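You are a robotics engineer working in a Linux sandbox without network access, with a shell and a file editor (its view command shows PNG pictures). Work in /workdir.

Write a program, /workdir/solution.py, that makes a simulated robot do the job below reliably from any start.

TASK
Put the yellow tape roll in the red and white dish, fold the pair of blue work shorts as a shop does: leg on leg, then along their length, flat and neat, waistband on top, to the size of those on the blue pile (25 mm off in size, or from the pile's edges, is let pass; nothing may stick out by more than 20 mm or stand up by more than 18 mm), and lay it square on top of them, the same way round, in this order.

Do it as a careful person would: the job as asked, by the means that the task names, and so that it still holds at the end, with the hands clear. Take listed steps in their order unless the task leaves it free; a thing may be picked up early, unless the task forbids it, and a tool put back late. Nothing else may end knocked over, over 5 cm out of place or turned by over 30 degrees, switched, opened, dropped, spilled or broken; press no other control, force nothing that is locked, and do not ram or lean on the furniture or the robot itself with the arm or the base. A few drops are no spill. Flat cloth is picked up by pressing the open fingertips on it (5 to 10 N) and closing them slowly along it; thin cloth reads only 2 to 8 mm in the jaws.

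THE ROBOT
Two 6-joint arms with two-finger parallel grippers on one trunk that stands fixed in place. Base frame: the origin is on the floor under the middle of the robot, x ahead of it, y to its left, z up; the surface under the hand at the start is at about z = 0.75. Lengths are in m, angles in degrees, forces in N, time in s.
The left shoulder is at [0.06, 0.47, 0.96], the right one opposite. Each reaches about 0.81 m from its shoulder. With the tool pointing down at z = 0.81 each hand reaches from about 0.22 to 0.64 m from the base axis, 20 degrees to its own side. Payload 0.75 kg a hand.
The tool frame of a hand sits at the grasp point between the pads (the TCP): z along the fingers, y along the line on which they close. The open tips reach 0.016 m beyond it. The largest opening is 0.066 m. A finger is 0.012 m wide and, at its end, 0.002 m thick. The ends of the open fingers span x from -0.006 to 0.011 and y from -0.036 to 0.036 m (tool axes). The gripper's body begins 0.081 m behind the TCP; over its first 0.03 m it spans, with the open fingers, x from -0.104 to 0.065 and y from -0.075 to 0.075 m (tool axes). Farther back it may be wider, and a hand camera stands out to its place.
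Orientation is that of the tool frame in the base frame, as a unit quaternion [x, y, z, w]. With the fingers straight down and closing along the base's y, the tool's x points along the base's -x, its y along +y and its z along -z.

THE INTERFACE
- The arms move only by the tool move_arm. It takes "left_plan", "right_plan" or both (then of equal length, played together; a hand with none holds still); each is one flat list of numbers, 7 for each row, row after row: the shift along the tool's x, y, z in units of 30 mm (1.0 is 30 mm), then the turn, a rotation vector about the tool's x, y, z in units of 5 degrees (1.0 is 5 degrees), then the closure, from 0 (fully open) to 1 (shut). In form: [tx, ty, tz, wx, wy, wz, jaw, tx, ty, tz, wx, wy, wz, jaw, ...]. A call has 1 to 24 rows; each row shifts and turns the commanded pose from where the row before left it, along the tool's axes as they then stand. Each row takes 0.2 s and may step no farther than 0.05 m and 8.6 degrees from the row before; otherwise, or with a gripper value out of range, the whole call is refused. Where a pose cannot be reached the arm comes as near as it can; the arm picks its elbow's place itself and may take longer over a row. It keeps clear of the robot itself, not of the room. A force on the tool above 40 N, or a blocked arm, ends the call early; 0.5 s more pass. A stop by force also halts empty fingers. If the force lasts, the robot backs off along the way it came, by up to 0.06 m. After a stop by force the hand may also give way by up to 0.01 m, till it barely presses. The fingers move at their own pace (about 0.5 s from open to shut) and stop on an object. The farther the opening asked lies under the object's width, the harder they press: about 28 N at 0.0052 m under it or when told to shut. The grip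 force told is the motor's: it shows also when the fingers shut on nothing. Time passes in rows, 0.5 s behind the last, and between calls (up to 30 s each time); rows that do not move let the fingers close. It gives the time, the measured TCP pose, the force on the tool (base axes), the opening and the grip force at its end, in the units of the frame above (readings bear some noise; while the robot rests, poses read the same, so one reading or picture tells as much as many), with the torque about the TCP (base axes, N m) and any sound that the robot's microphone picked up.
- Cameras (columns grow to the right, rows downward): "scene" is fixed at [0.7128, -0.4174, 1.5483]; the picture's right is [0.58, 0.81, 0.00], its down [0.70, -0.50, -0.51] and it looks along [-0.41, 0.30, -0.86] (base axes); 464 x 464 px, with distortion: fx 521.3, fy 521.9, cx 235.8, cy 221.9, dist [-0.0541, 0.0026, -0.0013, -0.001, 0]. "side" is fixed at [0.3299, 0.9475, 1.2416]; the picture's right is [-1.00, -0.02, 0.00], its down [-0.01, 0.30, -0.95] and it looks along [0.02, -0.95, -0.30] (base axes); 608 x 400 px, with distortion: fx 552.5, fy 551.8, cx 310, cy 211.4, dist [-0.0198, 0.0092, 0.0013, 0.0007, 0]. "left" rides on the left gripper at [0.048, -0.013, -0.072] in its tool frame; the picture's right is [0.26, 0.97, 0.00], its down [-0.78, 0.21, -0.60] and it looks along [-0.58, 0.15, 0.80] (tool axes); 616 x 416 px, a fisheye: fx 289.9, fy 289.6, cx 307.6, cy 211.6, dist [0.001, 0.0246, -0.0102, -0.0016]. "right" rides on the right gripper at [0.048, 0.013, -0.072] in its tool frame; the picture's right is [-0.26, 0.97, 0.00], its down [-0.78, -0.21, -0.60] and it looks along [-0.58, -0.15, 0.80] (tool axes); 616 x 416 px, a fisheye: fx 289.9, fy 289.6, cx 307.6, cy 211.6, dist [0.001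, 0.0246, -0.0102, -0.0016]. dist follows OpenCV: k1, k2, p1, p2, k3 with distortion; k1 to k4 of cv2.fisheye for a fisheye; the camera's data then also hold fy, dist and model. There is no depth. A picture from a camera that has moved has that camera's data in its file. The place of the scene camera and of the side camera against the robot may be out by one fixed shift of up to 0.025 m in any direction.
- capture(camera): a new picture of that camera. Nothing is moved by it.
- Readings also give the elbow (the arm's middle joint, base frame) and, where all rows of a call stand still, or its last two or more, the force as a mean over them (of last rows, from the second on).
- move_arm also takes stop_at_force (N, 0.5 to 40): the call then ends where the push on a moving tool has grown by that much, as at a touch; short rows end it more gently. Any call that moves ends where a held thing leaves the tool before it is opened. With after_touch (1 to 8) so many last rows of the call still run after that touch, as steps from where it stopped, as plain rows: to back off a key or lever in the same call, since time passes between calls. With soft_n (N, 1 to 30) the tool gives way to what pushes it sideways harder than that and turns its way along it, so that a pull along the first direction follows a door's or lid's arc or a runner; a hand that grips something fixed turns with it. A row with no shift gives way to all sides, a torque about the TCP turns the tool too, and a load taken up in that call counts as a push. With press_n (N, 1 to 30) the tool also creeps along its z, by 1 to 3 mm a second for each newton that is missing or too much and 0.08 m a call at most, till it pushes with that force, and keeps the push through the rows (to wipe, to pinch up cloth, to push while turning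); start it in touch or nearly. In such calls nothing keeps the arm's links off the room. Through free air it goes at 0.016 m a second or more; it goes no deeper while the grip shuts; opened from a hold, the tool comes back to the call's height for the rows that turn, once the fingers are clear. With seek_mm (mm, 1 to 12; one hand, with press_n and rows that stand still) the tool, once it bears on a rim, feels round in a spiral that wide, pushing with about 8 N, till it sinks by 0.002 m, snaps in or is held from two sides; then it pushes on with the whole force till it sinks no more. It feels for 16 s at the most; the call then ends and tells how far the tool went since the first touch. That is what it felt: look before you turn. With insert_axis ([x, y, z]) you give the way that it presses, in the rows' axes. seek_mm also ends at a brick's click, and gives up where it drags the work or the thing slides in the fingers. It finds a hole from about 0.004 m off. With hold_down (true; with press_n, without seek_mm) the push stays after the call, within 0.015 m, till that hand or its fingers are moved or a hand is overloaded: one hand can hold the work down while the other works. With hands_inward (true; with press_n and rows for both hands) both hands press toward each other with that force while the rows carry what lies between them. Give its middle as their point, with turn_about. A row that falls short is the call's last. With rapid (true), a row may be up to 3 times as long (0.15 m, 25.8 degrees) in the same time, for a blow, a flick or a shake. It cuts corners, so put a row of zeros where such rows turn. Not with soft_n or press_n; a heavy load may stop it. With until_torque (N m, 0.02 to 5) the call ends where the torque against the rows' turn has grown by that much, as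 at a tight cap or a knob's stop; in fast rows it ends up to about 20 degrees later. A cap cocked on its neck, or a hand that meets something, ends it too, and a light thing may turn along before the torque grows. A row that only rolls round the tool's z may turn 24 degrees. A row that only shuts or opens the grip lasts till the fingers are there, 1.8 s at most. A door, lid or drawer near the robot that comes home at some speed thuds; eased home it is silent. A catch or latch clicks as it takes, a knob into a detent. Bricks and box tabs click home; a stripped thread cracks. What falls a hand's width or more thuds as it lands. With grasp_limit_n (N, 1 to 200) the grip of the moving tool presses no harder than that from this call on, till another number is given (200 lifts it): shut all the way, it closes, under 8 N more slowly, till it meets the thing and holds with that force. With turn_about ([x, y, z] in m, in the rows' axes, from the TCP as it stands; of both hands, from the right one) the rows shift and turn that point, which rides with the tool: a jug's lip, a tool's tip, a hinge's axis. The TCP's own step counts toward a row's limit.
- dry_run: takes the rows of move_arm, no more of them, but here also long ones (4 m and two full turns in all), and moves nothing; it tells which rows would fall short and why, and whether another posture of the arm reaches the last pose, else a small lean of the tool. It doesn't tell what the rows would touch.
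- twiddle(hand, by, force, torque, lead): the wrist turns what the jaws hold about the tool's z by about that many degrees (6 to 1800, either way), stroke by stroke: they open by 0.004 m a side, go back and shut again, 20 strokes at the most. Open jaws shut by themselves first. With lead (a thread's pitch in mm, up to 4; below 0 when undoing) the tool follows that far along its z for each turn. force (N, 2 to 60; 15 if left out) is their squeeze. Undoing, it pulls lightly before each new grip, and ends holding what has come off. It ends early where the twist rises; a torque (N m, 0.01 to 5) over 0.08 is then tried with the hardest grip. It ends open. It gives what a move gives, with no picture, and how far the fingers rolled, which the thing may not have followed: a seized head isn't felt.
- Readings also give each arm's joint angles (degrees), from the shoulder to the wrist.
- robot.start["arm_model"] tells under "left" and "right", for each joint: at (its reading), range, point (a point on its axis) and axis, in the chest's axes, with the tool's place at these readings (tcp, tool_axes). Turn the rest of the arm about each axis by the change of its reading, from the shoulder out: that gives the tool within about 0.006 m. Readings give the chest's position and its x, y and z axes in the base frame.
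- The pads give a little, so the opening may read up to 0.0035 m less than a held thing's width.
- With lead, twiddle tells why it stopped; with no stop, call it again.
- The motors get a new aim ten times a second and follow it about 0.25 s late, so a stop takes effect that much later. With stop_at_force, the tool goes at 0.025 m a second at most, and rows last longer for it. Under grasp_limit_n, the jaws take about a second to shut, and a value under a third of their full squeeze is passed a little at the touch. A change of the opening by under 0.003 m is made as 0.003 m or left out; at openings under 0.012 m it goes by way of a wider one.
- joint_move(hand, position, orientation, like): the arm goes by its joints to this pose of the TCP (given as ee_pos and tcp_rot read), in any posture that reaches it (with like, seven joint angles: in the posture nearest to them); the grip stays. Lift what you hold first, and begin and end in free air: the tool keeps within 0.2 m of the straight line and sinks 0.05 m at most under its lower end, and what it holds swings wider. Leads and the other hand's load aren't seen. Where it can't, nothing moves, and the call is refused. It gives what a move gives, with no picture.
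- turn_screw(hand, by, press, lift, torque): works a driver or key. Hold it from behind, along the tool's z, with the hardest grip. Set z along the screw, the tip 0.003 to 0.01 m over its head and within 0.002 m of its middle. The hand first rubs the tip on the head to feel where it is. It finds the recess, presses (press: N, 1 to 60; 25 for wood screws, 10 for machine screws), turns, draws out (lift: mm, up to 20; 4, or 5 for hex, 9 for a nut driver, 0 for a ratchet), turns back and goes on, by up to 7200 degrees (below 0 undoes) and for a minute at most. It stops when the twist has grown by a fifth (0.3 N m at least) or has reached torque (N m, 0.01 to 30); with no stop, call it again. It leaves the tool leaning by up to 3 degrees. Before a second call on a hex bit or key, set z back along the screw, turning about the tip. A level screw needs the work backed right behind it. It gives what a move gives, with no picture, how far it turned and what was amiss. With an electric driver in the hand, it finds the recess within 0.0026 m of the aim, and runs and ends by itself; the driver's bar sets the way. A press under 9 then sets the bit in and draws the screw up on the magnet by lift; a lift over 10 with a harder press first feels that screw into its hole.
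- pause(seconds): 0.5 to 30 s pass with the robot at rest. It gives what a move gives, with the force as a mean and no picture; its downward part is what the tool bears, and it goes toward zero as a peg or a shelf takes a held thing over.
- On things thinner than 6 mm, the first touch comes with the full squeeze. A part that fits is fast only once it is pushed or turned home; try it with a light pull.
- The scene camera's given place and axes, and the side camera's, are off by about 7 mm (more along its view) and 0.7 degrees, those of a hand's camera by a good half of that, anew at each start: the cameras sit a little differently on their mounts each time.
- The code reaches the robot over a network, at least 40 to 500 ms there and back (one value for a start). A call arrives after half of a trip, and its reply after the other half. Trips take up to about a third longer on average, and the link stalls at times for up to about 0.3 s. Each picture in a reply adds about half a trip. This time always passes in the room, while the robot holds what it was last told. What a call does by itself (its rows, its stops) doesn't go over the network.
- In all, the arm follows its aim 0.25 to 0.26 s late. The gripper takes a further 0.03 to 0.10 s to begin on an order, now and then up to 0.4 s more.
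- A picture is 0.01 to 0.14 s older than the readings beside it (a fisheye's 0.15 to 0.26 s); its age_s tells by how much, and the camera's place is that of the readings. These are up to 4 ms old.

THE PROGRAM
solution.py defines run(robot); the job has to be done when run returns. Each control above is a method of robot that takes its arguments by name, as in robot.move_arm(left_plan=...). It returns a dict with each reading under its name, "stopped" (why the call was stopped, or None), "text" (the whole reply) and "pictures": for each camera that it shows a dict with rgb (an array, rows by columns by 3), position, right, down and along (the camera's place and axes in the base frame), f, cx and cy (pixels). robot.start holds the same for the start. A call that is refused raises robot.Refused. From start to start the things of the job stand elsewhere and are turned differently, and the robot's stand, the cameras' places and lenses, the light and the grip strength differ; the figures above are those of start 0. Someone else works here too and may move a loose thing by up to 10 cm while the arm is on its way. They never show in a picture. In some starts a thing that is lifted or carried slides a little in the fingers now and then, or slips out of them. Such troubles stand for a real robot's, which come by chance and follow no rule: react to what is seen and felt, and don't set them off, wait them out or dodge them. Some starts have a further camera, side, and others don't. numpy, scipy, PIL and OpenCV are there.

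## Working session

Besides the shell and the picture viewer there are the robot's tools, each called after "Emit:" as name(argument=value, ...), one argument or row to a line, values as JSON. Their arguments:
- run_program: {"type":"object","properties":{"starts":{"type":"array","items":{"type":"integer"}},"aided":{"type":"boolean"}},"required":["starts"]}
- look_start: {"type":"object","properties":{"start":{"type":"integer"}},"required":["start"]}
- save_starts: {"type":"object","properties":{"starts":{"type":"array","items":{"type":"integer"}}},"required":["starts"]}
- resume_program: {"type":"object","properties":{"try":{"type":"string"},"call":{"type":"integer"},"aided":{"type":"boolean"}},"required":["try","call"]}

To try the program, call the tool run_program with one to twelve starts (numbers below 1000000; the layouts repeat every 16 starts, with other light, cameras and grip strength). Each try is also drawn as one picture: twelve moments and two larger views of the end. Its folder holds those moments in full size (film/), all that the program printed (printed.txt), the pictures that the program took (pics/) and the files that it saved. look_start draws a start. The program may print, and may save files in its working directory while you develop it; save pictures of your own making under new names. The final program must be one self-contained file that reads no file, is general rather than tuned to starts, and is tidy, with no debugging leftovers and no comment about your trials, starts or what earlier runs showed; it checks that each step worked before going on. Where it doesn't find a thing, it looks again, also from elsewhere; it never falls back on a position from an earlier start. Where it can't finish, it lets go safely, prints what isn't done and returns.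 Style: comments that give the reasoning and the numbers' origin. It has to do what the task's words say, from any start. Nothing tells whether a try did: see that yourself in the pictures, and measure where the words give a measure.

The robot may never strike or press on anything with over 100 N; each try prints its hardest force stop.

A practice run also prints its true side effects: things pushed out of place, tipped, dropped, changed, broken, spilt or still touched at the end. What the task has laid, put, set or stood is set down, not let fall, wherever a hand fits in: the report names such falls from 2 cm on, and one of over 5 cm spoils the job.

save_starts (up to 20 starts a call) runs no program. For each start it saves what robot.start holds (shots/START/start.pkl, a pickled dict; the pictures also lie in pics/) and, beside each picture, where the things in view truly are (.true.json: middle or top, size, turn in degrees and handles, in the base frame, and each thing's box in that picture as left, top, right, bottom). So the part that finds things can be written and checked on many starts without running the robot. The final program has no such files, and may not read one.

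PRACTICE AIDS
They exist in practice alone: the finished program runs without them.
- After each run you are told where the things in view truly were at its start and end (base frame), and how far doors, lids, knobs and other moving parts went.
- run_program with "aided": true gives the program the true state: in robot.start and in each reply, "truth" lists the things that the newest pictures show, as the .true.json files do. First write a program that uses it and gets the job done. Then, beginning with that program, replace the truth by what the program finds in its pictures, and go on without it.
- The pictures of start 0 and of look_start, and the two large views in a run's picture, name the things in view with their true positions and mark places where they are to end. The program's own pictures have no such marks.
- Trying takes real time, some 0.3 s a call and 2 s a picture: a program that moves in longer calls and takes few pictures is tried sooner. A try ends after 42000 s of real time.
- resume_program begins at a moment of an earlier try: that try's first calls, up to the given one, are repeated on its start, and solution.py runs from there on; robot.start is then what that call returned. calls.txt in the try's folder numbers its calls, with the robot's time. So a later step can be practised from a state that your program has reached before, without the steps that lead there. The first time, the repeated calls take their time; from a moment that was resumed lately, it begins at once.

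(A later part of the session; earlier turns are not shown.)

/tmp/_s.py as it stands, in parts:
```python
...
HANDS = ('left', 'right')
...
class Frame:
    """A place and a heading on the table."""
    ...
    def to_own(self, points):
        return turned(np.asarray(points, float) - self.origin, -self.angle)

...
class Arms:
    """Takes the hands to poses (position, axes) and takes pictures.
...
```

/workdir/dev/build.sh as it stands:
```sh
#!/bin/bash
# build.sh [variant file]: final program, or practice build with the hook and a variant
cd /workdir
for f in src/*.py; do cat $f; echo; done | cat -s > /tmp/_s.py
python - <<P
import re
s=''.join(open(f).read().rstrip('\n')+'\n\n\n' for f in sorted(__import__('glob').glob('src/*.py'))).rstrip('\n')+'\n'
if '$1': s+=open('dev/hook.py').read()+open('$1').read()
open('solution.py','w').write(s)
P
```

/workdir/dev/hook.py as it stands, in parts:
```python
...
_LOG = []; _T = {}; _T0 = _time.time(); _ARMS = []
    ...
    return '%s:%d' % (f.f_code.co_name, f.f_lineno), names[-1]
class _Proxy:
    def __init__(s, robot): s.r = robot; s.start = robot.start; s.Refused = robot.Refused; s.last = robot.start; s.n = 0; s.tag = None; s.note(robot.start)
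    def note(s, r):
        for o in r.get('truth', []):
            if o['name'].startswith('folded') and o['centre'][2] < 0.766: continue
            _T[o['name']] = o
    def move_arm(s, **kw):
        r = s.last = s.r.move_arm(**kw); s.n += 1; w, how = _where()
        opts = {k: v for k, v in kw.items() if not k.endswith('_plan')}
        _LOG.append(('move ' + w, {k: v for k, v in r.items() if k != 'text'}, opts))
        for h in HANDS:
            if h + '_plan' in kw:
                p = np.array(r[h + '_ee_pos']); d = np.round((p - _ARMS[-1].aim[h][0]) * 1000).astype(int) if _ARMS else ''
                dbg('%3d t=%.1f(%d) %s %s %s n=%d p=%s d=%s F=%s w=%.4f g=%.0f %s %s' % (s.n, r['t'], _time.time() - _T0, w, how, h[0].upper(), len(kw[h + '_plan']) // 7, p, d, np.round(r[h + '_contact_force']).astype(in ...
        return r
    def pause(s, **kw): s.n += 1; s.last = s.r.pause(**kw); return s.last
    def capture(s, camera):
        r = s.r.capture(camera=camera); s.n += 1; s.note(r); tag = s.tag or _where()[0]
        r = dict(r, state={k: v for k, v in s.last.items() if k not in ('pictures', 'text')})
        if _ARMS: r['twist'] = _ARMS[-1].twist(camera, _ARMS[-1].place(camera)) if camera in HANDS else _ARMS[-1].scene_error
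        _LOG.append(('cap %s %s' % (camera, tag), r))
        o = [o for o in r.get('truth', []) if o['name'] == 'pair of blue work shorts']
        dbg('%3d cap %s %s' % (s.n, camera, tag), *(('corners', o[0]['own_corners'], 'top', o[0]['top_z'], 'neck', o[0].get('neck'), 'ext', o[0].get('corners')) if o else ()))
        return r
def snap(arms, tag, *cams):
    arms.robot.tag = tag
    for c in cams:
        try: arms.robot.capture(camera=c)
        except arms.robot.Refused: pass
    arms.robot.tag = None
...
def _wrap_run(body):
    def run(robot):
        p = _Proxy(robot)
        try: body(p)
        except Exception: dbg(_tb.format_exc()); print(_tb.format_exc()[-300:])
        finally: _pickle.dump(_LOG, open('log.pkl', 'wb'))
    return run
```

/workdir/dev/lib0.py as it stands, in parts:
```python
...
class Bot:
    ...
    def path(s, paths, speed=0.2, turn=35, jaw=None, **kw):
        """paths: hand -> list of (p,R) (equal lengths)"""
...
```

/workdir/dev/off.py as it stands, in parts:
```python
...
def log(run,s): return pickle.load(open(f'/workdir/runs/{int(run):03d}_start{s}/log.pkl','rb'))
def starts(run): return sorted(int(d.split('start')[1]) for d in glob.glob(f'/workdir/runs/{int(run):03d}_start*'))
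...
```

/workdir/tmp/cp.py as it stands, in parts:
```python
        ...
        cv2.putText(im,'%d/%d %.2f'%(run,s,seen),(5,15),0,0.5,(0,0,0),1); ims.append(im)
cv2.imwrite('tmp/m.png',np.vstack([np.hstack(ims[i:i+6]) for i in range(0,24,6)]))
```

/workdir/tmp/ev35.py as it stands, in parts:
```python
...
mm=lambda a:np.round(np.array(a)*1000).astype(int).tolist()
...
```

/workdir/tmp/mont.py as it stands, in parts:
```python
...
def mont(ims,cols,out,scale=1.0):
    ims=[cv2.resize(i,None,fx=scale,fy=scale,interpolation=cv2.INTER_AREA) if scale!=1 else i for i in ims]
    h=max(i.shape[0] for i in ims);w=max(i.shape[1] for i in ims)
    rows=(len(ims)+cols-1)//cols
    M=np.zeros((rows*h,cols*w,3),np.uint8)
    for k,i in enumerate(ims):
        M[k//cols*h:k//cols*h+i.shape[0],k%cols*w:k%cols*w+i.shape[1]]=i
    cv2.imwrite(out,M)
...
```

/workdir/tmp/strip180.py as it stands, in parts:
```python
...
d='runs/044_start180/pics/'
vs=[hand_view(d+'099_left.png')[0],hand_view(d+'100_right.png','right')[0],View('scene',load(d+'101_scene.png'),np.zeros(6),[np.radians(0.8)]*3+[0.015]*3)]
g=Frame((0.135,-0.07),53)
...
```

View /workdir/runs/052_start196/film.png

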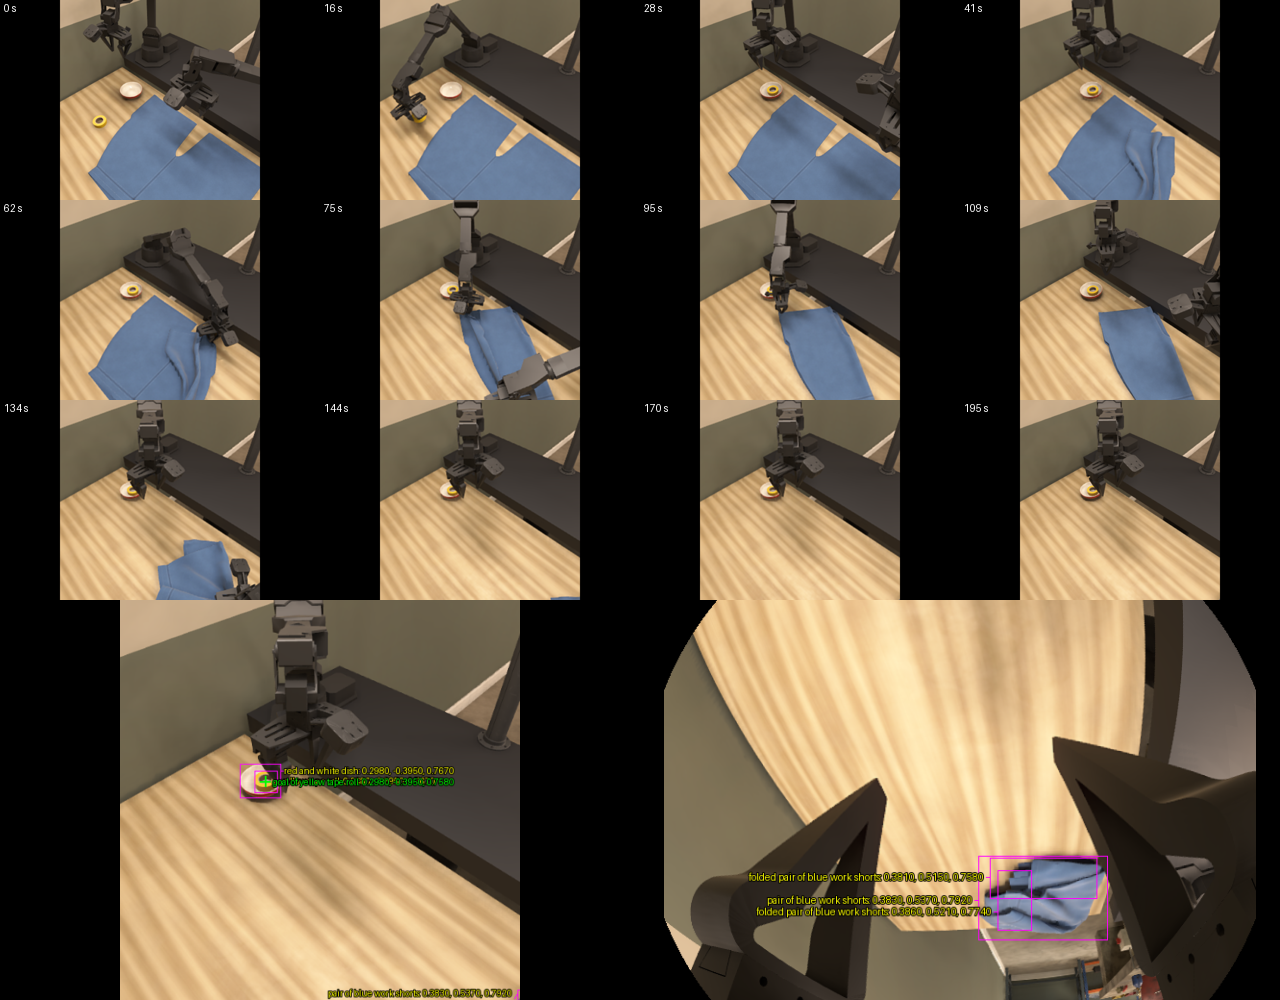

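```bash
cd /workdir; cat tmp/mont.py; python3 - <<'E'
import cv2,numpy as np,glob
d='runs/052_start196/pics/'
def L(n):
    im=cv2.imread(d+n+'.png'); 
    if 'scene' not in n: im=im[::-1,::-1]
    im=cv2.resize(im,(int(im.shape[1]*416/im.shape[0]),416)); im=np.clip(255*(im/255.)**0.75,0,255).astype(np.uint8)
    out=np.zeros((416,616,3),np.uint8); out[:,:im.shape[1]]=im; cv2.putText(out,n,(5,20),0,0.6,(0,255,255),2); return out
n=['099_left','100_right','101_scene','118_right','119_scene','163_left']
cv2.imwrite('tmp/m.png',np.vstack([np.hstack([L(x) for x in n[:3]]),np.hstack([L(x) for x in n[3:]])]))
E
```

```text
import sys,cv2,numpy as np
def mont(ims,cols,out,scale=1.0):
    ims=[cv2.resize(i,None,fx=scale,fy=scale,interpolation=cv2.INTER_AREA) if scale!=1 else i for i in ims]
    h=max(i.shape[0] for i in ims);w=max(i.shape[1] for i in ims)
    rows=(len(ims)+cols-1)//cols
    M=np.zeros((rows*h,cols*w,3),np.uint8)
    for k,i in enumerate(ims):
        M[k//cols*h:k//cols*h+i.shape[0],k%cols*w:k%cols*w+i.shape[1]]=i
    cv2.imwrite(out,M)
if __name__=='__main__':
    out=sys.argv[1];cols=int(sys.argv[2]);sc=float(sys.argv[3])
    mont([cv2.imread(f) for f in sys.argv[4:]],cols,out,sc)
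```

View /workdir/tmp/m.png

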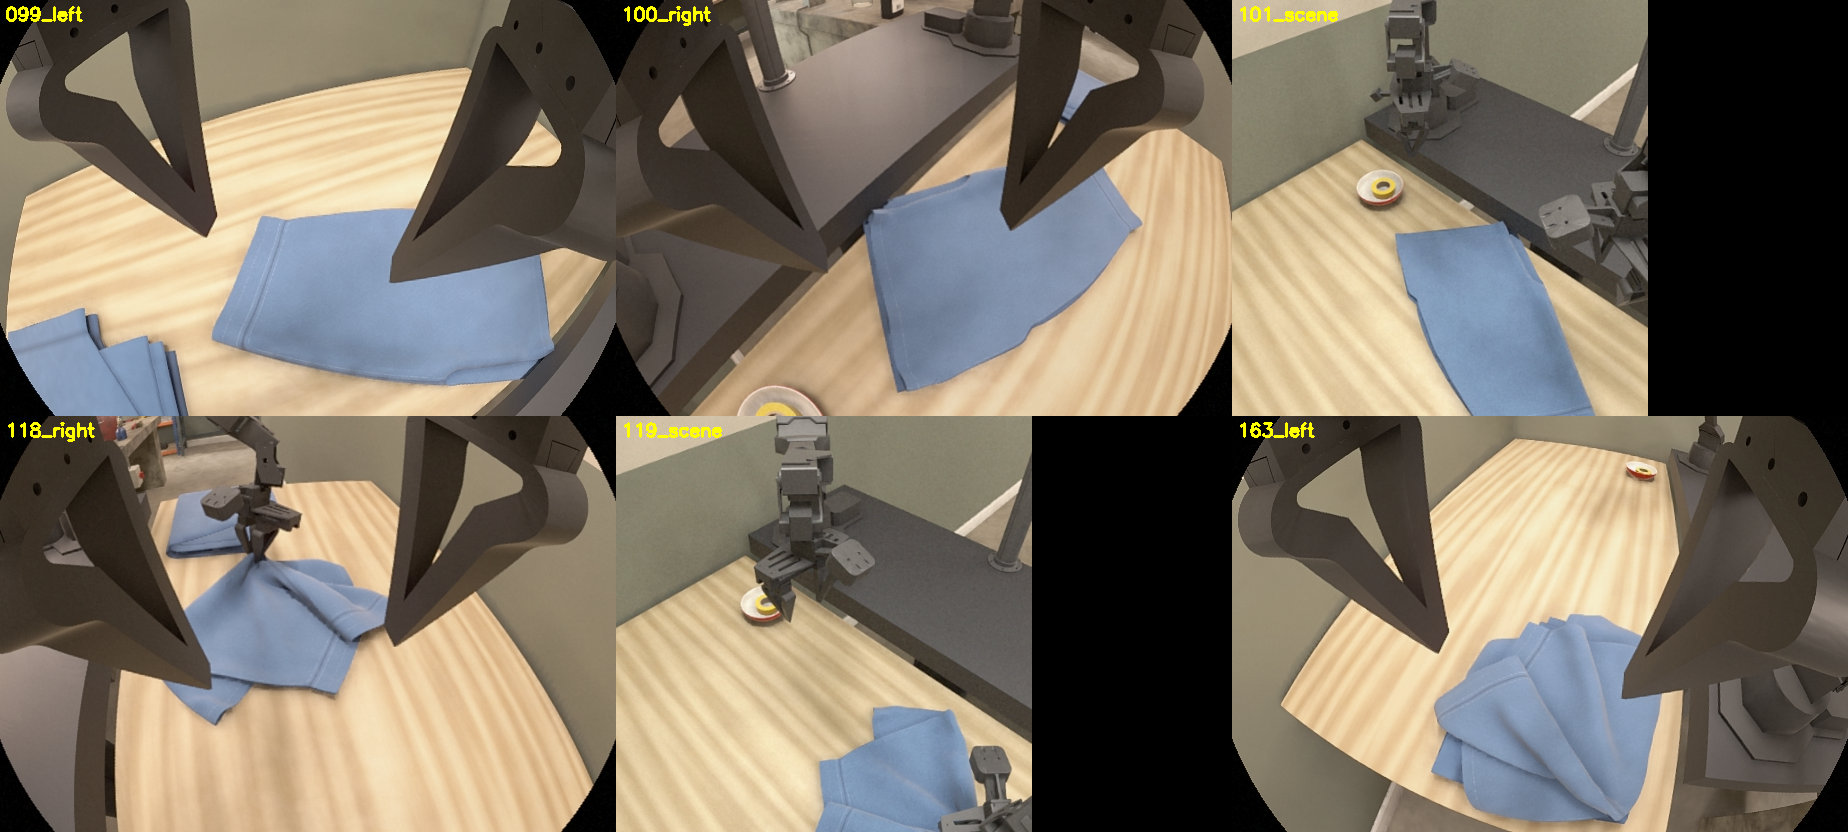

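```bash
cd /workdir; python3 - <<'E'
s=open('dev/hook.py').read()
if "'_state'" not in s:
    s=s.replace("""        _LOG.append(('move ' + w, {k: v for k, v in r.items() if k != 'text'}, opts))
""","""        _LOG.append(('move ' + w, dict({k: v for k, v in r.items() if k != 'text'}, _plans=kw, _n=s.n, **{'_state': _state()}), opts))
""")
    s=s.replace("class _Proxy:","""def _state():
    import copy
    return copy.deepcopy({k: v for k, v in vars(_ARMS[-1]).items() if k not in ('robot', 'reading')}) if _ARMS else None
class _Proxy:""")
    s=s.replace("if k not in ('pictures', 'text')})\n","if k not in ('pictures', 'text')}, _n=s.n, _state=_state())\n")
    open('dev/hook.py','w').write(s)
E
cat > dev/g11.py <<'E'

_send, _move = Arms.send, Arms.move
_TOW = [0]
def _caller(n=2):
    f = _inspect.currentframe()
    for _ in range(n): f = f.f_back
    return f
def _new_move(self, ways, speed=0.24, **k):
    f = _caller(); name = f.f_code.co_name
    _TOW[0] = name == 'draw_onto_pile' and speed < 0.06
    _move(self, ways, speed, **k); _TOW[0] = 0
    if name == 'carry': snap(self, 'carry', 'scene', 'right')
    if name == 'lift' and f.f_back.f_code.co_name == 'pinch_fold': snap(self, 'pinched', 'right', 'left', 'scene')
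    if name == 'draw_onto_pile' and speed == 0.15: snap(self, 'tow', 'left', 'side')
_new_move.__code__ = _new_move.__code__.replace(co_name='move')
def send(self, rows, **options):
    if not _TOW[0]: return _send(self, rows, **options)
    for first in range(0, len(rows['left']), 6):
        last = _send(self, {'left': rows['left'][first:first + 6]}, **options)
        if last is not None: return first + last
        snap(self, 'tow', 'left', 'side')
Arms.move, Arms.send = _new_move, send
_pf, _lp = pinch_fold, lay_on_pile
def pinch_fold_(arms, strip):
    _LOG.append(('strip', dict(origin=strip.origin, angle=strip.angle, _n=arms.robot.n, _state=_state()))); _pf(arms, strip)
def lay_on_pile(arms, pile, top):
    _LOG.append(('frames', dict(pile=(pile.origin, pile.angle), top=(top.origin, top.angle), _n=arms.robot.n, _state=_state()))); _lp(arms, pile, top)
pinch_fold = pinch_fold_
_run = run
def _body(robot):
    _run(robot); snap(_ARMS[-1], 'end', 'left', 'scene', 'side')
run = _wrap_run(_body)
E
dev/build.sh dev/g11.py; python3 dev/mock.py 0 2>&1 | grep -v "hands starts\|left platform" | tail -8 | cut -c1-200; grep -c tow dbg.txt 2>/dev/null; grep -n "side\|chdir" dev/mock.py | head
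```

```text
Not done: laying them square on the pile. Reason: cloth shows beyond the edges of the pile.
0 189s; 
10:    f = (w - e) / 0.3; side = np.array([-np.sin(az), np.cos(az), 0]); z = R[:, 2]
12:    r4 = np.degrees(np.arctan2(np.cross(side, ax) @ f, side @ ax)); r6 = np.degrees(np.arctan2(np.cross(ax, R[:, 1]) @ z, ax @ R[:, 1]))
65:    os.makedirs('/tmp/mock', exist_ok=True); os.chdir('/tmp/mock')
```

```bash
cd /workdir; grep -c "cap left tow" /tmp/mock/dbg.txt; grep "pinched\|carry\|tow\|Trace\|Error" /tmp/mock/dbg.txt | cut -c1-90 | head -40
```

```text
94
101 cap right watch_tow:1036 corners [[0.223, 0.337, 0.756], [0.223, -0.297, 0.756], [0.70
103 cap right watch_tow:1036 corners [[0.223, 0.337, 0.756], [0.223, -0.297, 0.756], [0.70
105 cap right watch_tow:1036 corners [[0.223, 0.337, 0.756], [0.223, -0.297, 0.756], [0.70
107 cap right watch_tow:1036 corners [[0.223, 0.337, 0.756], [0.223, -0.297, 0.756], [0.70
101 cap right watch_tow:1036 corners [[0.223, 0.337, 0.756], [0.223, -0.297, 0.756], [0.70
103 cap right watch_tow:1036 corners [[0.223, 0.337, 0.756], [0.223, -0.297, 0.756], [0.70
105 cap right watch_tow:1036 corners [[0.223, 0.337, 0.756], [0.223, -0.297, 0.756], [0.70
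107 cap right watch_tow:1036 corners [[0.223, 0.337, 0.756], [0.223, -0.297, 0.756], [0.70
100 cap right watch_tow:1036 corners [[0.223, 0.337, 0.756], [0.223, -0.297, 0.756], [0.70
102 cap right watch_tow:1036 corners [[0.223, 0.337, 0.756], [0.223, -0.297, 0.756], [0.70
104 cap right watch_tow:1036 corners [[0.223, 0.337, 0.756], [0.223, -0.297, 0.756], [0.70
106 cap right watch_tow:1036 corners [[0.223, 0.337, 0.756], [0.223, -0.297, 0.756], [0.70
108 cap right watch_tow:1036 corners [[0.223, 0.337, 0.756], [0.223, -0.297, 0.756], [0.70
101 cap right watch_tow:1036 corners [[0.223, 0.337, 0.756], [0.223, -0.297, 0.756], [0.70
103 cap right watch_tow:1036 corners [[0.223, 0.337, 0.756], [0.223, -0.297, 0.756], [0.70
105 cap right watch_tow:1036 corners [[0.223, 0.337, 0.756], [0.223, -0.297, 0.756], [0.70
107 cap right watch_tow:1036 corners [[0.223, 0.337, 0.756], [0.223, -0.297, 0.756], [0.70
109 cap right watch_tow:1036 corners [[0.223, 0.337, 0.756], [0.223, -0.297, 0.756], [0.70
101 cap right watch_tow:1036 corners [[0.223, 0.337, 0.756], [0.223, -0.297, 0.756], [0.70
103 cap right watch_tow:1036 corners [[0.223, 0.337, 0.756], [0.223, -0.297, 0.756], [0.70
105 cap right watch_tow:1036 corners [[0.223, 0.337, 0.756], [0.223, -0.297, 0.756], [0.70
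107 cap right watch_tow:1036 corners [[0.223, 0.337, 0.756], [0.223, -0.297, 0.756], [0.70
109 cap right watch_tow:1036 corners [[0.223, 0.337, 0.756], [0.223, -0.297, 0.756], [0.70
100 cap right watch_tow:1036 corners [[0.223, 0.337, 0.756], [0.223, -0.297, 0.756], [0.70
102 cap right watch_tow:1036 corners [[0.223, 0.337, 0.756], [0.223, -0.297, 0.756], [0.70
104 cap right watch_tow:1036 corners [[0.223, 0.337, 0.756], [0.223, -0.297, 0.756], [0.70
106 cap right watch_tow:1036 corners [[0.223, 0.337, 0.756], [0.223, -0.297, 0.756], [0.70
108 cap right watch_tow:1036 corners [[0.223, 0.337, 0.756], [0.223, -0.297, 0.756], [0.70
101 cap right watch_tow:1036 corners [[0.223, 0.337, 0.756], [0.223, -0.297, 0.756], [0.70
103 cap right watch_tow:1036 corners [[0.223, 0.337, 0.756], [0.223, -0.297, 0.756], [0.70
105 cap right watch_tow:1036 corners [[0.223, 0.337, 0.756], [0.223, -0.297, 0.756], [0.70
107 cap right watch_tow:1036 corners [[0.223, 0.337, 0.756], [0.223, -0.297, 0.756], [0.70
101 cap right watch_tow:1036 corners [[0.223, 0.337, 0.756], [0.223, -0.297, 0.756], [0.70
103 cap right watch_tow:1036 corners [[0.223, 0.337, 0.756], [0.223, -0.297, 0.756], [0.70
105 cap right watch_tow:1036 corners [[0.223, 0.337, 0.756], [0.223, -0.297, 0.756], [0.70
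107 cap right watch_tow:1036 corners [[0.223, 0.337, 0.756], [0.223, -0.297, 0.756], [0.70
100 cap right watch_tow:1036 corners [[0.223, 0.337, 0.756], [0.223, -0.297, 0.756], [0.70
102 cap right watch_tow:1036 corners [[0.223, 0.337, 0.756], [0.223, -0.297, 0.756], [0.70
104 cap right watch_tow:1036 corners [[0.223, 0.337, 0.756], [0.223, -0.297, 0.756], [0.70
106 cap right watch_tow:1036 corners [[0.223, 0.337, 0.756], [0.223, -0.297, 0.756], [0.70
```

```bash
cd /workdir; rm /tmp/mock/dbg.txt; python3 dev/mock.py 0 >/dev/null 2>&1; grep "pinched\|carry\|tow\|Trace\|Error\|draw_onto" /tmp/mock/dbg.txt | cut -c1-60 | awk '{printf "%s %s %s %s | ", $1,$2,$3,$4}'
```

```text
95 cap right pinched | 96 cap left pinched | 97 cap scene pinched | 98 t=110.3(0) carry:1106 move | 98 t=110.3(0) carry:1106 move | 99 cap scene carry | 100 cap right carry | 101 t=115.2(0) carry:1106 move | 101 t=115.2(0) carry:1106 move | 102 cap scene carry | 103 cap right carry | 104 t=118.7(0) carry:1106 move | 104 t=118.7(0) carry:1106 move | 105 cap scene carry | 106 cap right carry | 112 t=126.9(0) draw_onto_pile:1195 move | 113 cap left tow | 114 cap side tow | 115 t=128.8(0) draw_onto_pile:1195 move | 116 cap left tow | 117 cap side tow | 118 t=130.7(0) draw_onto_pile:1195 move | 119 cap left tow | 120 cap side tow | 121 t=132.6(0) draw_onto_pile:1195 move | 122 cap left tow | 123 cap side tow | 124 t=134.5(0) draw_onto_pile:1195 move | 125 cap left tow | 126 cap side tow | 127 t=136.4(0) draw_onto_pile:1195 move | 128 cap left tow | 129 cap side tow | 130 t=138.3(0) draw_onto_pile:1195 move | 131 cap left tow | 132 cap side tow | 133 t=140.2(0) draw_onto_pile:1195 move | 134 cap left tow | 135 cap side tow | 136 t=141.1(0) draw_onto_pile:1195 move | 137 cap left tow | 138 cap side tow | 140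 t=142.2(0) draw_onto_pile:1199 move | 141 t=143.1(0) draw_onto_pile:1201 grip | 142 t=144.4(0) draw_onto_pile:1202 move | 
```

Emit:
run_program(
  starts=[196,180,212,228,244,260,193,203,104,118,125,101],
  aided=true,
)

```text
start 196: the program ran to its end; ended at 207 s after 174 calls; force stops 0; side effects: none; picture: runs/053_start196/film.png
truly, at the start (base frame, m): yellow tape roll middle [0.529, -0.353, 0.759], turned -111.0 degrees; pocket dish top [0.298, -0.395, 0.758], turned -80.0 degrees; pair of blue work shorts middle [0.461, 0.02, 0.753], its own corners (two of the hem, then the upper outer ends) [[0.223, 0.337, 0.756], [0.223, -0.297, 0.756], [0.703, -0.178, 0.757], [0.702, 0.215, 0.761]], the middle of its top edge [0.703, 0.02, 0.752], 100% lying open; red and white dish middle [0.298, -0.395, 0.767], turned -80.0 degrees
truly, at the end (base frame, m): yellow tape roll middle [0.287, -0.395, 0.767], turned -108.0 degrees; pocket dish top [0.297, -0.395, 0.758], turned -79.0 degrees; pair of blue work shorts middle [0.369, 0.537, 0.789], its own corners (two of the hem, then the upper outer ends) [[0.356, 0.36, 0.751], [0.501, 0.434, 0.752], [0.564, 0.576, 0.765], [0.427, 0.395, 0.797]], the middle of its top edge [0.505, 0.574, 0.795], 36% lying open; folded pair of blue work shorts middle [0.386, 0.521, 0.774], turned -89.0 degrees; folded pair of blue work shorts middle [0.381, 0.515, 0.758], turned -91.0 degrees; red and white dish middle [0.297, -0.395, 0.767], turned -79.0 degrees
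The tape roll is in the dish and the shorts lie folded on the pile.

start 180: the program ran to its end; ended at 248 s after 174 calls; force stops 0; side effects: none; picture: runs/053_start180/film.png
truly, at the start (base frame, m): yellow tape roll middle [0.529, -0.353, 0.759], turned -111.0 degrees; pocket dish top [0.298, -0.395, 0.758], turned -80.0 degrees; pair of blue work shorts middle [0.461, 0.02, 0.753], its own corners (two of the hem, then the upper outer ends) [[0.223, 0.337, 0.756], [0.223, -0.297, 0.756], [0.703, -0.178, 0.757], [0.702, 0.214, 0.761]], the middle of its top edge [0.703, 0.02, 0.752], 100% lying open; red and white dish middle [0.298, -0.395, 0.767], turned -80.0 degrees
truly, at the end (base frame, m): yellow tape roll middle [0.292, -0.394, 0.767], turned -108.0 degrees; pocket dish top [0.298, -0.395, 0.758], turned -80.0 degrees; pair of blue work shorts middle [0.379, 0.539, 0.791], its own corners (two of the hem, then the upper outer ends) [[0.359, 0.346, 0.751], [0.523, 0.457, 0.751], [0.564, 0.574, 0.758], [0.439, 0.392, 0.795]], the middle of its top edge [0.51, 0.574, 0.796], 34% lying open; folded pair of blue work shorts middle [0.386, 0.521, 0.774], turned -89.0 degrees; folded pair of blue work shorts middle [0.381, 0.515, 0.758], turned -91.0 degrees; red and white dish middle [0.298, -0.395, 0.767], turned -80.0 degrees
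The tape roll is in the dish and the shorts lie folded on the pile.

start 212: the program ran to its end; ended at 211 s after 175 calls; force stops 0; side effects: none; picture: runs/053_start212/film.png
truly, at the start (base frame, m): yellow tape roll middle [0.529, -0.353, 0.759], turned -111.0 degrees; pocket dish top [0.298, -0.395, 0.758], turned -80.0 degrees; pair of blue work shorts middle [0.461, 0.02, 0.753], its own corners (two of the hem, then the upper outer ends) [[0.223, 0.337, 0.756], [0.223, -0.297, 0.756], [0.703, -0.178, 0.757], [0.702, 0.214, 0.761]], the middle of its top edge [0.703, 0.02, 0.752], 100% lying open; red and white dish middle [0.298, -0.395, 0.767], turned -80.0 degrees
truly, at the end (base frame, m): yellow tape roll middle [0.289, -0.396, 0.767], turned -109.0 degrees; pocket dish top [0.298, -0.395, 0.758], turned -80.0 degrees; pair of blue work shorts middle [0.378, 0.541, 0.79], its own corners (two of the hem, then the upper outer ends) [[0.436, 0.355, 0.776], [0.466, 0.377, 0.79], [0.539, 0.508, 0.783], [0.529, 0.498, 0.792]], the middle of its top edge [0.515, 0.69, 0.799], 33% lying open; folded pair of blue work shorts middle [0.386, 0.521, 0.774], turned -89.0 degrees; folded pair of blue work shorts middle [0.381, 0.515, 0.758], turned -91.0 degrees; red and white dish middle [0.298, -0.395, 0.767], turned -80.0 degrees
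The tape roll is in the dish and the shorts lie folded on the pile.

start 228: the program ran to its end; ended at 200 s after 176 calls; force stops 0; side effects: none; picture: runs/053_start228/film.png
truly, at the start (base frame, m): yellow tape roll middle [0.529, -0.353, 0.759], turned -111.0 degrees; pocket dish top [0.298, -0.395, 0.758], turned -80.0 degrees; pair of blue work shorts middle [0.461, 0.02, 0.753], its own corners (two of the hem, then the upper outer ends) [[0.223, 0.337, 0.756], [0.223, -0.297, 0.756], [0.703, -0.178, 0.757], [0.702, 0.215, 0.761]], the middle of its top edge [0.703, 0.02, 0.752], 100% lying open; red and white dish middle [0.298, -0.395, 0.767], turned -80.0 degrees
truly, at the end (base frame, m): yellow tape roll middle [0.288, -0.397, 0.767], turned -108.0 degrees; pocket dish top [0.297, -0.395, 0.758], turned -79.0 degrees; pair of blue work shorts middle [0.373, 0.564, 0.793], its own corners (two of the hem, then the upper outer ends) [[0.38, 0.358, 0.776], [0.523, 0.478, 0.757], [0.525, 0.55, 0.768], [0.478, 0.457, 0.795]], the middle of its top edge [0.507, 0.648, 0.796], 33% lying open; folded pair of blue work shorts middle [0.377, 0.527, 0.774], turned -87.0 degrees; folded pair of blue work shorts middle [0.38, 0.515, 0.758], turned -91.0 degrees; red and white dish middle [0.297, -0.395, 0.767], turned -79.0 degrees
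The tape roll is in the dish and the shorts lie folded on the pile.

start 244: the program ran to its end; ended at 218 s after 174 calls; force stops 0; side effects: none; picture: runs/053_start244/film.png
truly, at the start (base frame, m): yellow tape roll middle [0.529, -0.353, 0.759], turned -111.0 degrees; pocket dish top [0.298, -0.395, 0.758], turned -80.0 degrees; pair of blue work shorts middle [0.461, 0.02, 0.753], its own corners (two of the hem, then the upper outer ends) [[0.223, 0.337, 0.756], [0.223, -0.297, 0.756], [0.703, -0.178, 0.757], [0.702, 0.215, 0.761]], the middle of its top edge [0.703, 0.02, 0.752], 100% lying open; red and white dish middle [0.298, -0.395, 0.767], turned -80.0 degrees
truly, at the end (base frame, m): yellow tape roll middle [0.289, -0.396, 0.767], turned -109.0 degrees; pocket dish top [0.298, -0.395, 0.758], turned -80.0 degrees; pair of blue work shorts middle [0.383, 0.55, 0.79], its own corners (two of the hem, then the upper outer ends) [[0.447, 0.368, 0.774], [0.479, 0.385, 0.78], [0.539, 0.523, 0.783], [0.535, 0.508, 0.791]], the middle of its top edge [0.514, 0.702, 0.793], 33% lying open; folded pair of blue work shorts middle [0.386, 0.521, 0.774], turned -89.0 degrees; folded pair of blue work shorts middle [0.381, 0.515, 0.758], turned -91.0 degrees; red and white dish middle [0.298, -0.395, 0.767], turned -80.0 degrees
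The tape roll is in the dish and the shorts lie folded on the pile.

start 260: the program ran to its end; ended at 207 s after 175 calls; force stops 0; side effects: none; picture: runs/053_start260/film.png
truly, at the start (base frame, m): yellow tape roll middle [0.529, -0.353, 0.759], turned -111.0 degrees; pocket dish top [0.298, -0.395, 0.758], turned -80.0 degrees; pair of blue work shorts middle [0.461, 0.02, 0.753], its own corners (two of the hem, then the upper outer ends) [[0.223, 0.337, 0.756], [0.223, -0.297, 0.756], [0.703, -0.178, 0.757], [0.702, 0.215, 0.761]], the middle of its top edge [0.703, 0.02, 0.752], 100% lying open; red and white dish middle [0.298, -0.395, 0.767], turned -80.0 degrees
truly, at the end (base frame, m): yellow tape roll middle [0.286, -0.396, 0.767], turned -108.0 degrees; pocket dish top [0.295, -0.396, 0.758], turned -79.0 degrees; pair of blue work shorts middle [0.375, 0.541, 0.79], its own corners (two of the hem, then the upper outer ends) [[0.424, 0.353, 0.769], [0.445, 0.368, 0.787], [0.542, 0.512, 0.784], [0.526, 0.488, 0.791]], the middle of its top edge [0.518, 0.683, 0.796], 33% lying open; folded pair of blue work shorts middle [0.386, 0.521, 0.774], turned -89.0 degrees; folded pair of blue work shorts middle [0.381, 0.515, 0.758], turned -91.0 degrees; red and white dish middle [0.295, -0.396, 0.767], turned -79.0 degrees
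The tape roll is in the dish and the shorts lie folded on the pile.

start 193: the program ran to its end; ended at 232 s after 200 calls; force stops 0; side effects: none; picture: runs/053_start193/film.png
truly, at the start (base frame, m): yellow tape roll middle [0.492, -0.317, 0.759], turned -62.0 degrees; pocket dish top [0.304, -0.387, 0.758], turned -103.0 degrees; pair of blue work shorts middle [0.461, 0.02, 0.753], its own corners (two of the hem, then the upper outer ends) [[0.223, 0.337, 0.756], [0.223, -0.297, 0.756], [0.703, -0.178, 0.757], [0.702, 0.214, 0.761]], the middle of its top edge [0.703, 0.02, 0.752], 100% lying open; red and white dish middle [0.304, -0.387, 0.767], turned -103.0 degrees
truly, at the end (base frame, m): yellow tape roll middle [0.295, -0.393, 0.767], turned -60.0 degrees; pocket dish top [0.303, -0.388, 0.758], turned -103.0 degrees; pair of blue work shorts middle [0.362, 0.536, 0.791], its own corners (two of the hem, then the upper outer ends) [[0.418, 0.363, 0.793], [0.461, 0.389, 0.789], [0.509, 0.465, 0.786], [0.507, 0.467, 0.796]], the middle of its top edge [0.519, 0.657, 0.79], 31% lying open; folded pair of blue work shorts middle [0.389, 0.516, 0.774], turned -90.0 degrees; folded pair of blue work shorts middle [0.384, 0.51, 0.758], turned -93.0 degrees; red and white dish middle [0.303, -0.388, 0.767], turned -103.0 degrees
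The tape roll is in the dish and the shorts lie folded on the pile.

start 203: the program ran to its end; ended at 202 s after 175 calls; force stops 0; side effects: none; picture: runs/053_start203/film.png
truly, at the start (base frame, m): yellow tape roll middle [0.499, -0.321, 0.759], turned -73.0 degrees; pocket dish top [0.301, -0.389, 0.758], turned -126.0 degrees; pair of blue work shorts middle [0.461, 0.02, 0.753], its own corners (two of the hem, then the upper outer ends) [[0.223, 0.337, 0.756], [0.223, -0.297, 0.756], [0.703, -0.178, 0.757], [0.702, 0.214, 0.761]], the middle of its top edge [0.703, 0.02, 0.752], 100% lying open; red and white dish middle [0.301, -0.389, 0.767], turned -126.0 degrees
truly, at the end (base frame, m): yellow tape roll middle [0.293, -0.393, 0.767], turned -63.0 degrees; pocket dish top [0.301, -0.389, 0.758], turned -126.0 degrees; pair of blue work shorts middle [0.439, 0.561, 0.79], its own corners (two of the hem, then the upper outer ends) [[0.498, 0.386, 0.782], [0.521, 0.398, 0.782], [0.588, 0.493, 0.785], [0.58, 0.492, 0.795]], the middle of its top edge [0.596, 0.687, 0.793], 32% lying open; folded pair of blue work shorts middle [0.453, 0.537, 0.774], turned -93.0 degrees; folded pair of blue work shorts middle [0.448, 0.53, 0.758], turned -96.0 degrees; red and white dish middle [0.301, -0.389, 0.767], turned -126.0 degrees
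The tape roll is in the dish and the shorts lie folded on the pile.

start 104: the program ran to its end; ended at 195 s after 175 calls; force stops 0; side effects: none; picture: runs/053_start104/film.png
truly, at the start (base frame, m): yellow tape roll middle [0.447, -0.381, 0.759], turned -121.0 degrees; pocket dish top [0.267, -0.413, 0.758], turned -102.0 degrees; pair of blue work shorts middle [0.461, 0.02, 0.753], its own corners (two of the hem, then the upper outer ends) [[0.223, 0.337, 0.756], [0.223, -0.297, 0.756], [0.703, -0.178, 0.757], [0.702, 0.215, 0.761]], the middle of its top edge [0.703, 0.02, 0.752], 100% lying open; red and white dish middle [0.267, -0.413, 0.767], turned -102.0 degrees
truly, at the end (base frame, m): yellow tape roll middle [0.258, -0.415, 0.767], turned -115.0 degrees; pair of blue work shorts middle [0.403, 0.553, 0.79], its own corners (two of the hem, then the upper outer ends) [[0.467, 0.388, 0.785], [0.497, 0.4, 0.784], [0.554, 0.475, 0.786], [0.541, 0.489, 0.8]], the middle of its top edge [0.561, 0.672, 0.785], 31% lying open; folded pair of blue work shorts middle [0.421, 0.521, 0.774], turned -91.0 degrees; folded pair of blue work shorts middle [0.416, 0.515, 0.758], turned -94.0 degrees
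The tape roll is in the dish and the shorts lie folded on the pile.

start 118: the program ran to its end; ended at 209 s after 173 calls; force stops 0; side effects: none; picture: runs/053_start118/film.png
truly, at the start (base frame, m): yellow tape roll middle [0.515, -0.305, 0.759], turned -96.0 degrees; pocket dish top [0.28, -0.403, 0.758], turned -98.0 degrees; pair of blue work shorts middle [0.461, 0.02, 0.753], its own corners (two of the hem, then the upper outer ends) [[0.223, 0.337, 0.756], [0.223, -0.297, 0.756], [0.703, -0.178, 0.757], [0.702, 0.215, 0.761]], the middle of its top edge [0.703, 0.02, 0.752], 100% lying open; red and white dish middle [0.28, -0.403, 0.767], turned -98.0 degrees
truly, at the end (base frame, m): yellow tape roll middle [0.273, -0.408, 0.767], turned -98.0 degrees; pocket dish top [0.28, -0.403, 0.758], turned -98.0 degrees; pair of blue work shorts middle [0.35, 0.571, 0.79], its own corners (two of the hem, then the upper outer ends) [[0.413, 0.392, 0.795], [0.433, 0.41, 0.791], [0.512, 0.529, 0.786], [0.489, 0.496, 0.785]], the middle of its top edge [0.502, 0.687, 0.797], 32% lying open; folded pair of blue work shorts middle [0.373, 0.54, 0.774], turned -89.0 degrees; folded pair of blue work shorts middle [0.367, 0.534, 0.758], turned -92.0 degrees; red and white dish middle [0.28, -0.403, 0.767], turned -98.0 degrees
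The tape roll is in the dish and the shorts lie folded on the pile.

start 125: the program ran to its end; ended at 224 s after 173 calls; force stops 0; side effects: none; picture: runs/053_start125/film.png
truly, at the start (base frame, m): yellow tape roll middle [0.482, -0.406, 0.759], turned -99.0 degrees; pocket dish top [0.315, -0.411, 0.758], turned -88.0 degrees; pair of blue work shorts middle [0.461, 0.02, 0.753], its own corners (two of the hem, then the upper outer ends) [[0.223, 0.337, 0.756], [0.223, -0.297, 0.756], [0.703, -0.178, 0.757], [0.702, 0.215, 0.761]], the middle of its top edge [0.703, 0.02, 0.752], 100% lying open; red and white dish middle [0.315, -0.411, 0.767], turned -88.0 degrees
truly, at the end (base frame, m): yellow tape roll middle [0.31, -0.413, 0.767], turned -90.0 degrees; pocket dish top [0.315, -0.411, 0.758], turned -88.0 degrees; pair of blue work shorts middle [0.363, 0.556, 0.79], its own corners (two of the hem, then the upper outer ends) [[0.428, 0.386, 0.785], [0.45, 0.382, 0.787], [0.526, 0.503, 0.787], [0.505, 0.493, 0.796]], the middle of its top edge [0.514, 0.687, 0.793], 32% lying open; folded pair of blue work shorts middle [0.385, 0.527, 0.774], turned -88.0 degrees; folded pair of blue work shorts middle [0.38, 0.521, 0.758], turned -91.0 degrees; red and white dish middle [0.315, -0.411, 0.767], turned -88.0 degrees
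The tape roll is in the dish and the shorts lie folded on the pile.

start 101: the program ran to its end; ended at 221 s after 173 calls; force stops 0; side effects: none; picture: runs/053_start101/film.png
truly, at the start (base frame, m): yellow tape roll middle [0.545, -0.309, 0.759], turned -59.0 degrees; pocket dish top [0.271, -0.401, 0.758], turned -105.0 degrees; pair of blue work shorts middle [0.461, 0.02, 0.753], its own corners (two of the hem, then the upper outer ends) [[0.223, 0.337, 0.756], [0.223, -0.297, 0.756], [0.703, -0.178, 0.757], [0.702, 0.215, 0.761]], the middle of its top edge [0.703, 0.02, 0.752], 100% lying open; red and white dish middle [0.271, -0.401, 0.767], turned -105.0 degrees
truly, at the end (base frame, m): yellow tape roll middle [0.264, -0.402, 0.767], turned -47.0 degrees; pocket dish top [0.271, -0.401, 0.758], turned -105.0 degrees; pair of blue work shorts middle [0.361, 0.53, 0.791], its own corners (two of the hem, then the upper outer ends) [[0.394, 0.365, 0.752], [0.447, 0.371, 0.757], [0.524, 0.486, 0.774], [0.496, 0.513, 0.82]], the middle of its top edge [0.487, 0.681, 0.788], 33% lying open; folded pair of blue work shorts middle [0.364, 0.53, 0.774], turned -84.0 degrees; folded pair of blue work shorts middle [0.359, 0.523, 0.758], turned -86.0 degrees
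The tape roll is in the dish and the shorts lie folded on the pile.
```

```bash
cd /workdir; dev/build.sh; cat > tmp/sl.py <<'E'
import sys,re; sys.path.insert(0,'dev'); sys.path.insert(0,'tmp')
from off import *
from ev35 import mm
run=int(sys.argv[1])
for s in (list(map(int,sys.argv[2:])) or starts(run)):
    L=log(run,s); i=[k for k,e in enumerate(L) if e[0]=='strip'][0]; st=L[i][1]; strip=Frame(st['origin'],st['angle'])
    pts=lambda o:np.array(o['own_corners']+[o['neck']])
    tr=lambda e:[o for o in e[1].get('truth',[]) if o['name'].startswith('pair')]
    o0=[tr(e)[0] for e in L[:i] if e[0].startswith('cap') and tr(e)][-1]
    print('==',s,'L%d'%(s%16),'strength %.0f'%st['_state']['strength'],'twistR',np.round(np.degrees(st['_state']['twists']['right'][-1][1]),1),'strip marks',mm(strip.to_own(pts(o0)[:,:2])))
    for e in L[i:]:
        if e[0].startswith('cap scene pinched') or e[0].startswith('cap scene carry'):
            r=e[1]['state']; P=[np.array(r[h+'_ee_pos']) for h in HANDS]; o=tr(e)
            line='  %s w %.1f %.1f g %.0f %.0f gap %.0f'%(e[0][10:],*[1000*r[h+'_gripper_width'] for h in HANDS],*[r[h+'_grip_force'] for h in HANDS],1000*np.linalg.norm(P[0]-P[1]))
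            if o:
                q=pts(o[0])
                if 'pinched' in e[0]: line+=' at %s moved %s'%(mm([strip.to_own(p[:2]) for p in P]),mm((strip.to_own(q[:,:2])-strip.to_own(pts(o0)[:,:2]))[:4]))
                else: line+=' hem-R %s waist-R %s'%(mm(np.linalg.norm(q[:2]-P[1],axis=1)),mm(np.linalg.norm(q[2:4]-P[1],axis=1)))
            print(line)
E
python3 tmp/sl.py 53
```

```text
== 101 L5 strength 28 twistR [-2.9 -2.2 -2.2] strip marks [[25, -318], [6, -300], [486, -179], [485, -179], [483, 11]]
  pinched w 8.8 6.4 g 20 20 gap 206 at [[204, -40], [222, -246]] moved [[44, -11], [38, -13], [-14, -1], [-17, -3]]
  carry w 8.8 6.4 g 20 20 gap 207 hem-R [188, 196] waist-R [255, 238]
  carry w 8.0 4.8 g 21 22 gap 202 hem-R [193, 220] waist-R [296, 274]
  carry w 8.0 4.8 g 20 22 gap 201 hem-R [103, 176] waist-R [257, 245]
== 104 L8 strength 34 twistR [ 1.9 -0.1  2.3] strip marks [[16, -305], [4, -312], [484, -196], [475, -182], [483, 1]]
  pinched w 6.4 6.4 g 22 22 gap 202 at [[201, -47], [223, -248]] moved [[37, -7], [38, -10], [-17, 13], [-21, 12]]
  carry w 6.4 6.4 g 22 23 gap 196 hem-R [191, 209] waist-R [252, 237]
  carry w 6.2 5.9 g 21 21 gap 198 hem-R [205, 226] waist-R [278, 263]
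  carry w 6.2 5.9 g 21 20 gap 200 hem-R [153, 191] waist-R [254, 245]
== 118 L6 strength 32 twistR [4.5 1.3 1.1] strip marks [[0, -304], [-1, -299], [477, -175], [468, -191], [474, -10]]
  pinched w 8.9 7.2 g 22 26 gap 215 at [[206, -36], [207, -250]] moved [[32, -2], [27, 1], [-15, 9], [-23, 0]]
  carry w 8.9 7.2 g 22 25 gap 212 hem-R [186, 187] waist-R [252, 236]
  carry w 7.2 6.5 g 22 24 gap 207 hem-R [205, 215] waist-R [292, 257]
  carry w 6.7 6.5 g 27 24 gap 208 hem-R [113, 161] waist-R [269, 241]
== 125 L13 strength 33 twistR [ 3.5  0.9 -0.6] strip marks [[12, -302], [3, -309], [481, -184], [471, -180], [476, 9]]
  pinched w 7.5 7.7 g 24 18 gap 212 at [[207, -36], [212, -248]] moved [[29, 2], [28, -3], [-12, 11], [-21, 7]]
  carry w 7.5 7.7 g 23 18 gap 208 hem-R [175, 193] waist-R [251, 232]
  carry w 6.8 6.6 g 22 19 gap 208 hem-R [201, 221] waist-R [292, 264]
  carry w 5.9 6.6 g 28 19 gap 206 hem-R [149, 181] waist-R [270, 248]
== 180 L4 strength 22 twistR [-3.6 -0.5  2.1] strip marks [[25, -327], [5, -321], [483, -195], [488, -188], [480, 0]]
  pinched w 7.3 9.5 g 19 22 gap 209 at [[207, -40], [224, -248]] moved [[42, -3], [39, -5], [-11, 21], [-17, 24]]
  carry w 7.3 9.4 g 19 22 gap 203 hem-R [185, 197] waist-R [248, 240]
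  carry w 6.8 8.2 g 18 22 gap 206 hem-R [200, 344] waist-R [373, 291]
  carry w 6.5 8.1 g 17 22 gap 205 hem-R [137, 239] waist-R [389, 267]
== 193 L1 strength 33 twistR [4.7 0.6 5.3] strip marks [[23, -313], [1, -305], [481, -191], [477, -184], [482, 3]]
  pinched w 7.8 3.8 g 23 20 gap 209 at [[206, -37], [219, -246]] moved [[38, -1], [24, 1], [-18, 26], [-19, 24]]
  pinched w 7.7 6.9 g 22 26 gap 208 at [[204, -40], [213, -247]] moved [[34, 3], [19, 11], [-32, 14], [-34, 12]]
  carry w 7.7 6.9 g 22 26 gap 204 hem-R [181, 195] waist-R [238, 229]
  carry w 6.9 6.6 g 25 25 gap 200 hem-R [192, 227] waist-R [261, 249]
  carry w 6.9 6.6 g 25 26 gap 198 hem-R [132, 182] waist-R [237, 236]
== 196 L4 strength 33 twistR [-3.4 -0.8  2.2] strip marks [[22, -321], [9, -322], [485, -191], [482, -189], [479, 2]]
  pinched w 7.0 9.3 g 26 19 gap 213 at [[206, -37], [222, -249]] moved [[47, -7], [48, -7], [-13, 22], [-20, 17]]
  carry w 7.0 9.3 g 26 19 gap 211 hem-R [176, 189] waist-R [256, 239]
  carry w 6.4 8.7 g 25 19 gap 207 hem-R [198, 327] waist-R [366, 290]
  carry w 6.4 8.7 g 24 18 gap 207 hem-R [126, 209] waist-R [331, 265]
== 203 L11 strength 26 twistR [ 0.9  0.8 -1.2] strip marks [[13, -314], [-1, -317], [478, -195], [475, -185], [475, 1]]
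  pinched w 8.0 6.2 g 20 19 gap 208 at [[207, -39], [222, -247]] moved [[38, -1], [39, 1], [-20, 7], [-23, 5]]
  carry w 8.0 6.2 g 20 19 gap 204 hem-R [180, 193] waist-R [240, 231]
  carry w 7.4 5.8 g 20 24 gap 202 hem-R [207, 219] waist-R [278, 262]
  carry w 7.2 5.8 g 19 24 gap 204 hem-R [141, 179] waist-R [249, 247]
== 212 L4 strength 34 twistR [-3.8 -0.6  1.7] strip marks [[19, -317], [7, -317], [485, -189], [480, -190], [480, 0]]
  pinched w 7.5 7.9 g 20 18 gap 213 at [[205, -36], [222, -249]] moved [[38, 7], [32, -1], [-18, 19], [-20, 18]]
  carry w 7.4 7.8 g 19 18 gap 209 hem-R [180, 195] waist-R [251, 240]
  carry w 6.8 6.0 g 18 17 gap 208 hem-R [198, 225] waist-R [299, 279]
  carry w 6.5 5.9 g 19 19 gap 206 hem-R [117, 182] waist-R [271, 260]
== 228 L4 strength 24 twistR [-3.6 -0.8  1.7] strip marks [[28, -322], [14, -317], [487, -179], [485, -185], [480, 7]]
  pinched w 6.8 8.7 g 20 17 gap 214 at [[204, -36], [223, -249]] moved [[29, 10], [17, 6], [-19, 25], [-23, 22]]
  carry w 6.8 8.4 g 20 18 gap 211 hem-R [189, 210] waist-R [262, 250]
  carry w 6.5 3.4 g 19 24 gap 210 hem-R [197, 327] waist-R [353, 292]
  carry w 6.1 3.4 g 18 24 gap 210 hem-R [138, 217] waist-R [327, 262]
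== 244 L4 strength 22 twistR [-3.1 -0.8  2. ] strip marks [[22, -322], [6, -319], [482, -188], [482, -186], [477, 4]]
  pinched w 7.7 9.6 g 16 14 gap 211 at [[209, -37], [222, -248]] moved [[37, 7], [33, 4], [-18, 19], [-20, 17]]
  carry w 7.7 9.0 g 16 17 gap 208 hem-R [180, 194] waist-R [244, 235]
  carry w 7.1 5.9 g 18 17 gap 205 hem-R [198, 226] waist-R [298, 283]
  carry w 6.8 5.9 g 18 17 gap 206 hem-R [138, 186] waist-R [271, 263]
== 260 L4 strength 33 twistR [-3.9 -0.5  1.2] strip marks [[20, -322], [14, -313], [488, -178], [483, -188], [479, 5]]
  pinched w 7.3 8.3 g 25 18 gap 214 at [[205, -36], [222, -250]] moved [[42, -2], [41, -6], [-16, 23], [-19, 19]]
  carry w 7.3 8.3 g 24 19 gap 210 hem-R [179, 187] waist-R [260, 243]
  carry w 6.6 6.9 g 22 19 gap 206 hem-R [195, 209] waist-R [312, 283]
  carry w 6.3 6.9 g 21 19 gap 211 hem-R [110, 170] waist-R [283, 263]
```

```bash
cd /workdir; cat > tmp/pp.py <<'E'
import sys,re; sys.path.insert(0,'dev'); sys.path.insert(0,'tmp')
from off import *
from mont import mont
run=int(sys.argv[1]); tag=sys.argv[2]; idx=int(sys.argv[3]); ims=[]
for s in map(int,sys.argv[4:]):
    L=log(run,s); e=[e for e in L if e[0].startswith('cap '+tag)][idx]; cam=tag.split()[0]
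    im=e[1]['pictures'][cam]['rgb'][::-1,::-1,::-1][90:400,130:500]
    im=cv2.resize(np.clip(255*(im/255.)**0.6,0,255).astype(np.uint8),None,fx=1.2,fy=1.2,interpolation=cv2.INTER_CUBIC)
    cv2.putText(im,'%d w%.1f'%(s,1000*e[1]['state'][cam+'_gripper_width']),(5,20),0,0.6,(0,255,255),2); ims.append(im)
mont(ims,4,'tmp/m.png')
E
python3 tmp/pp.py 53 'right pinched' 0 180 196 228 244 212 260 101 104 118 125 193 203
```

```text
(no output)
```

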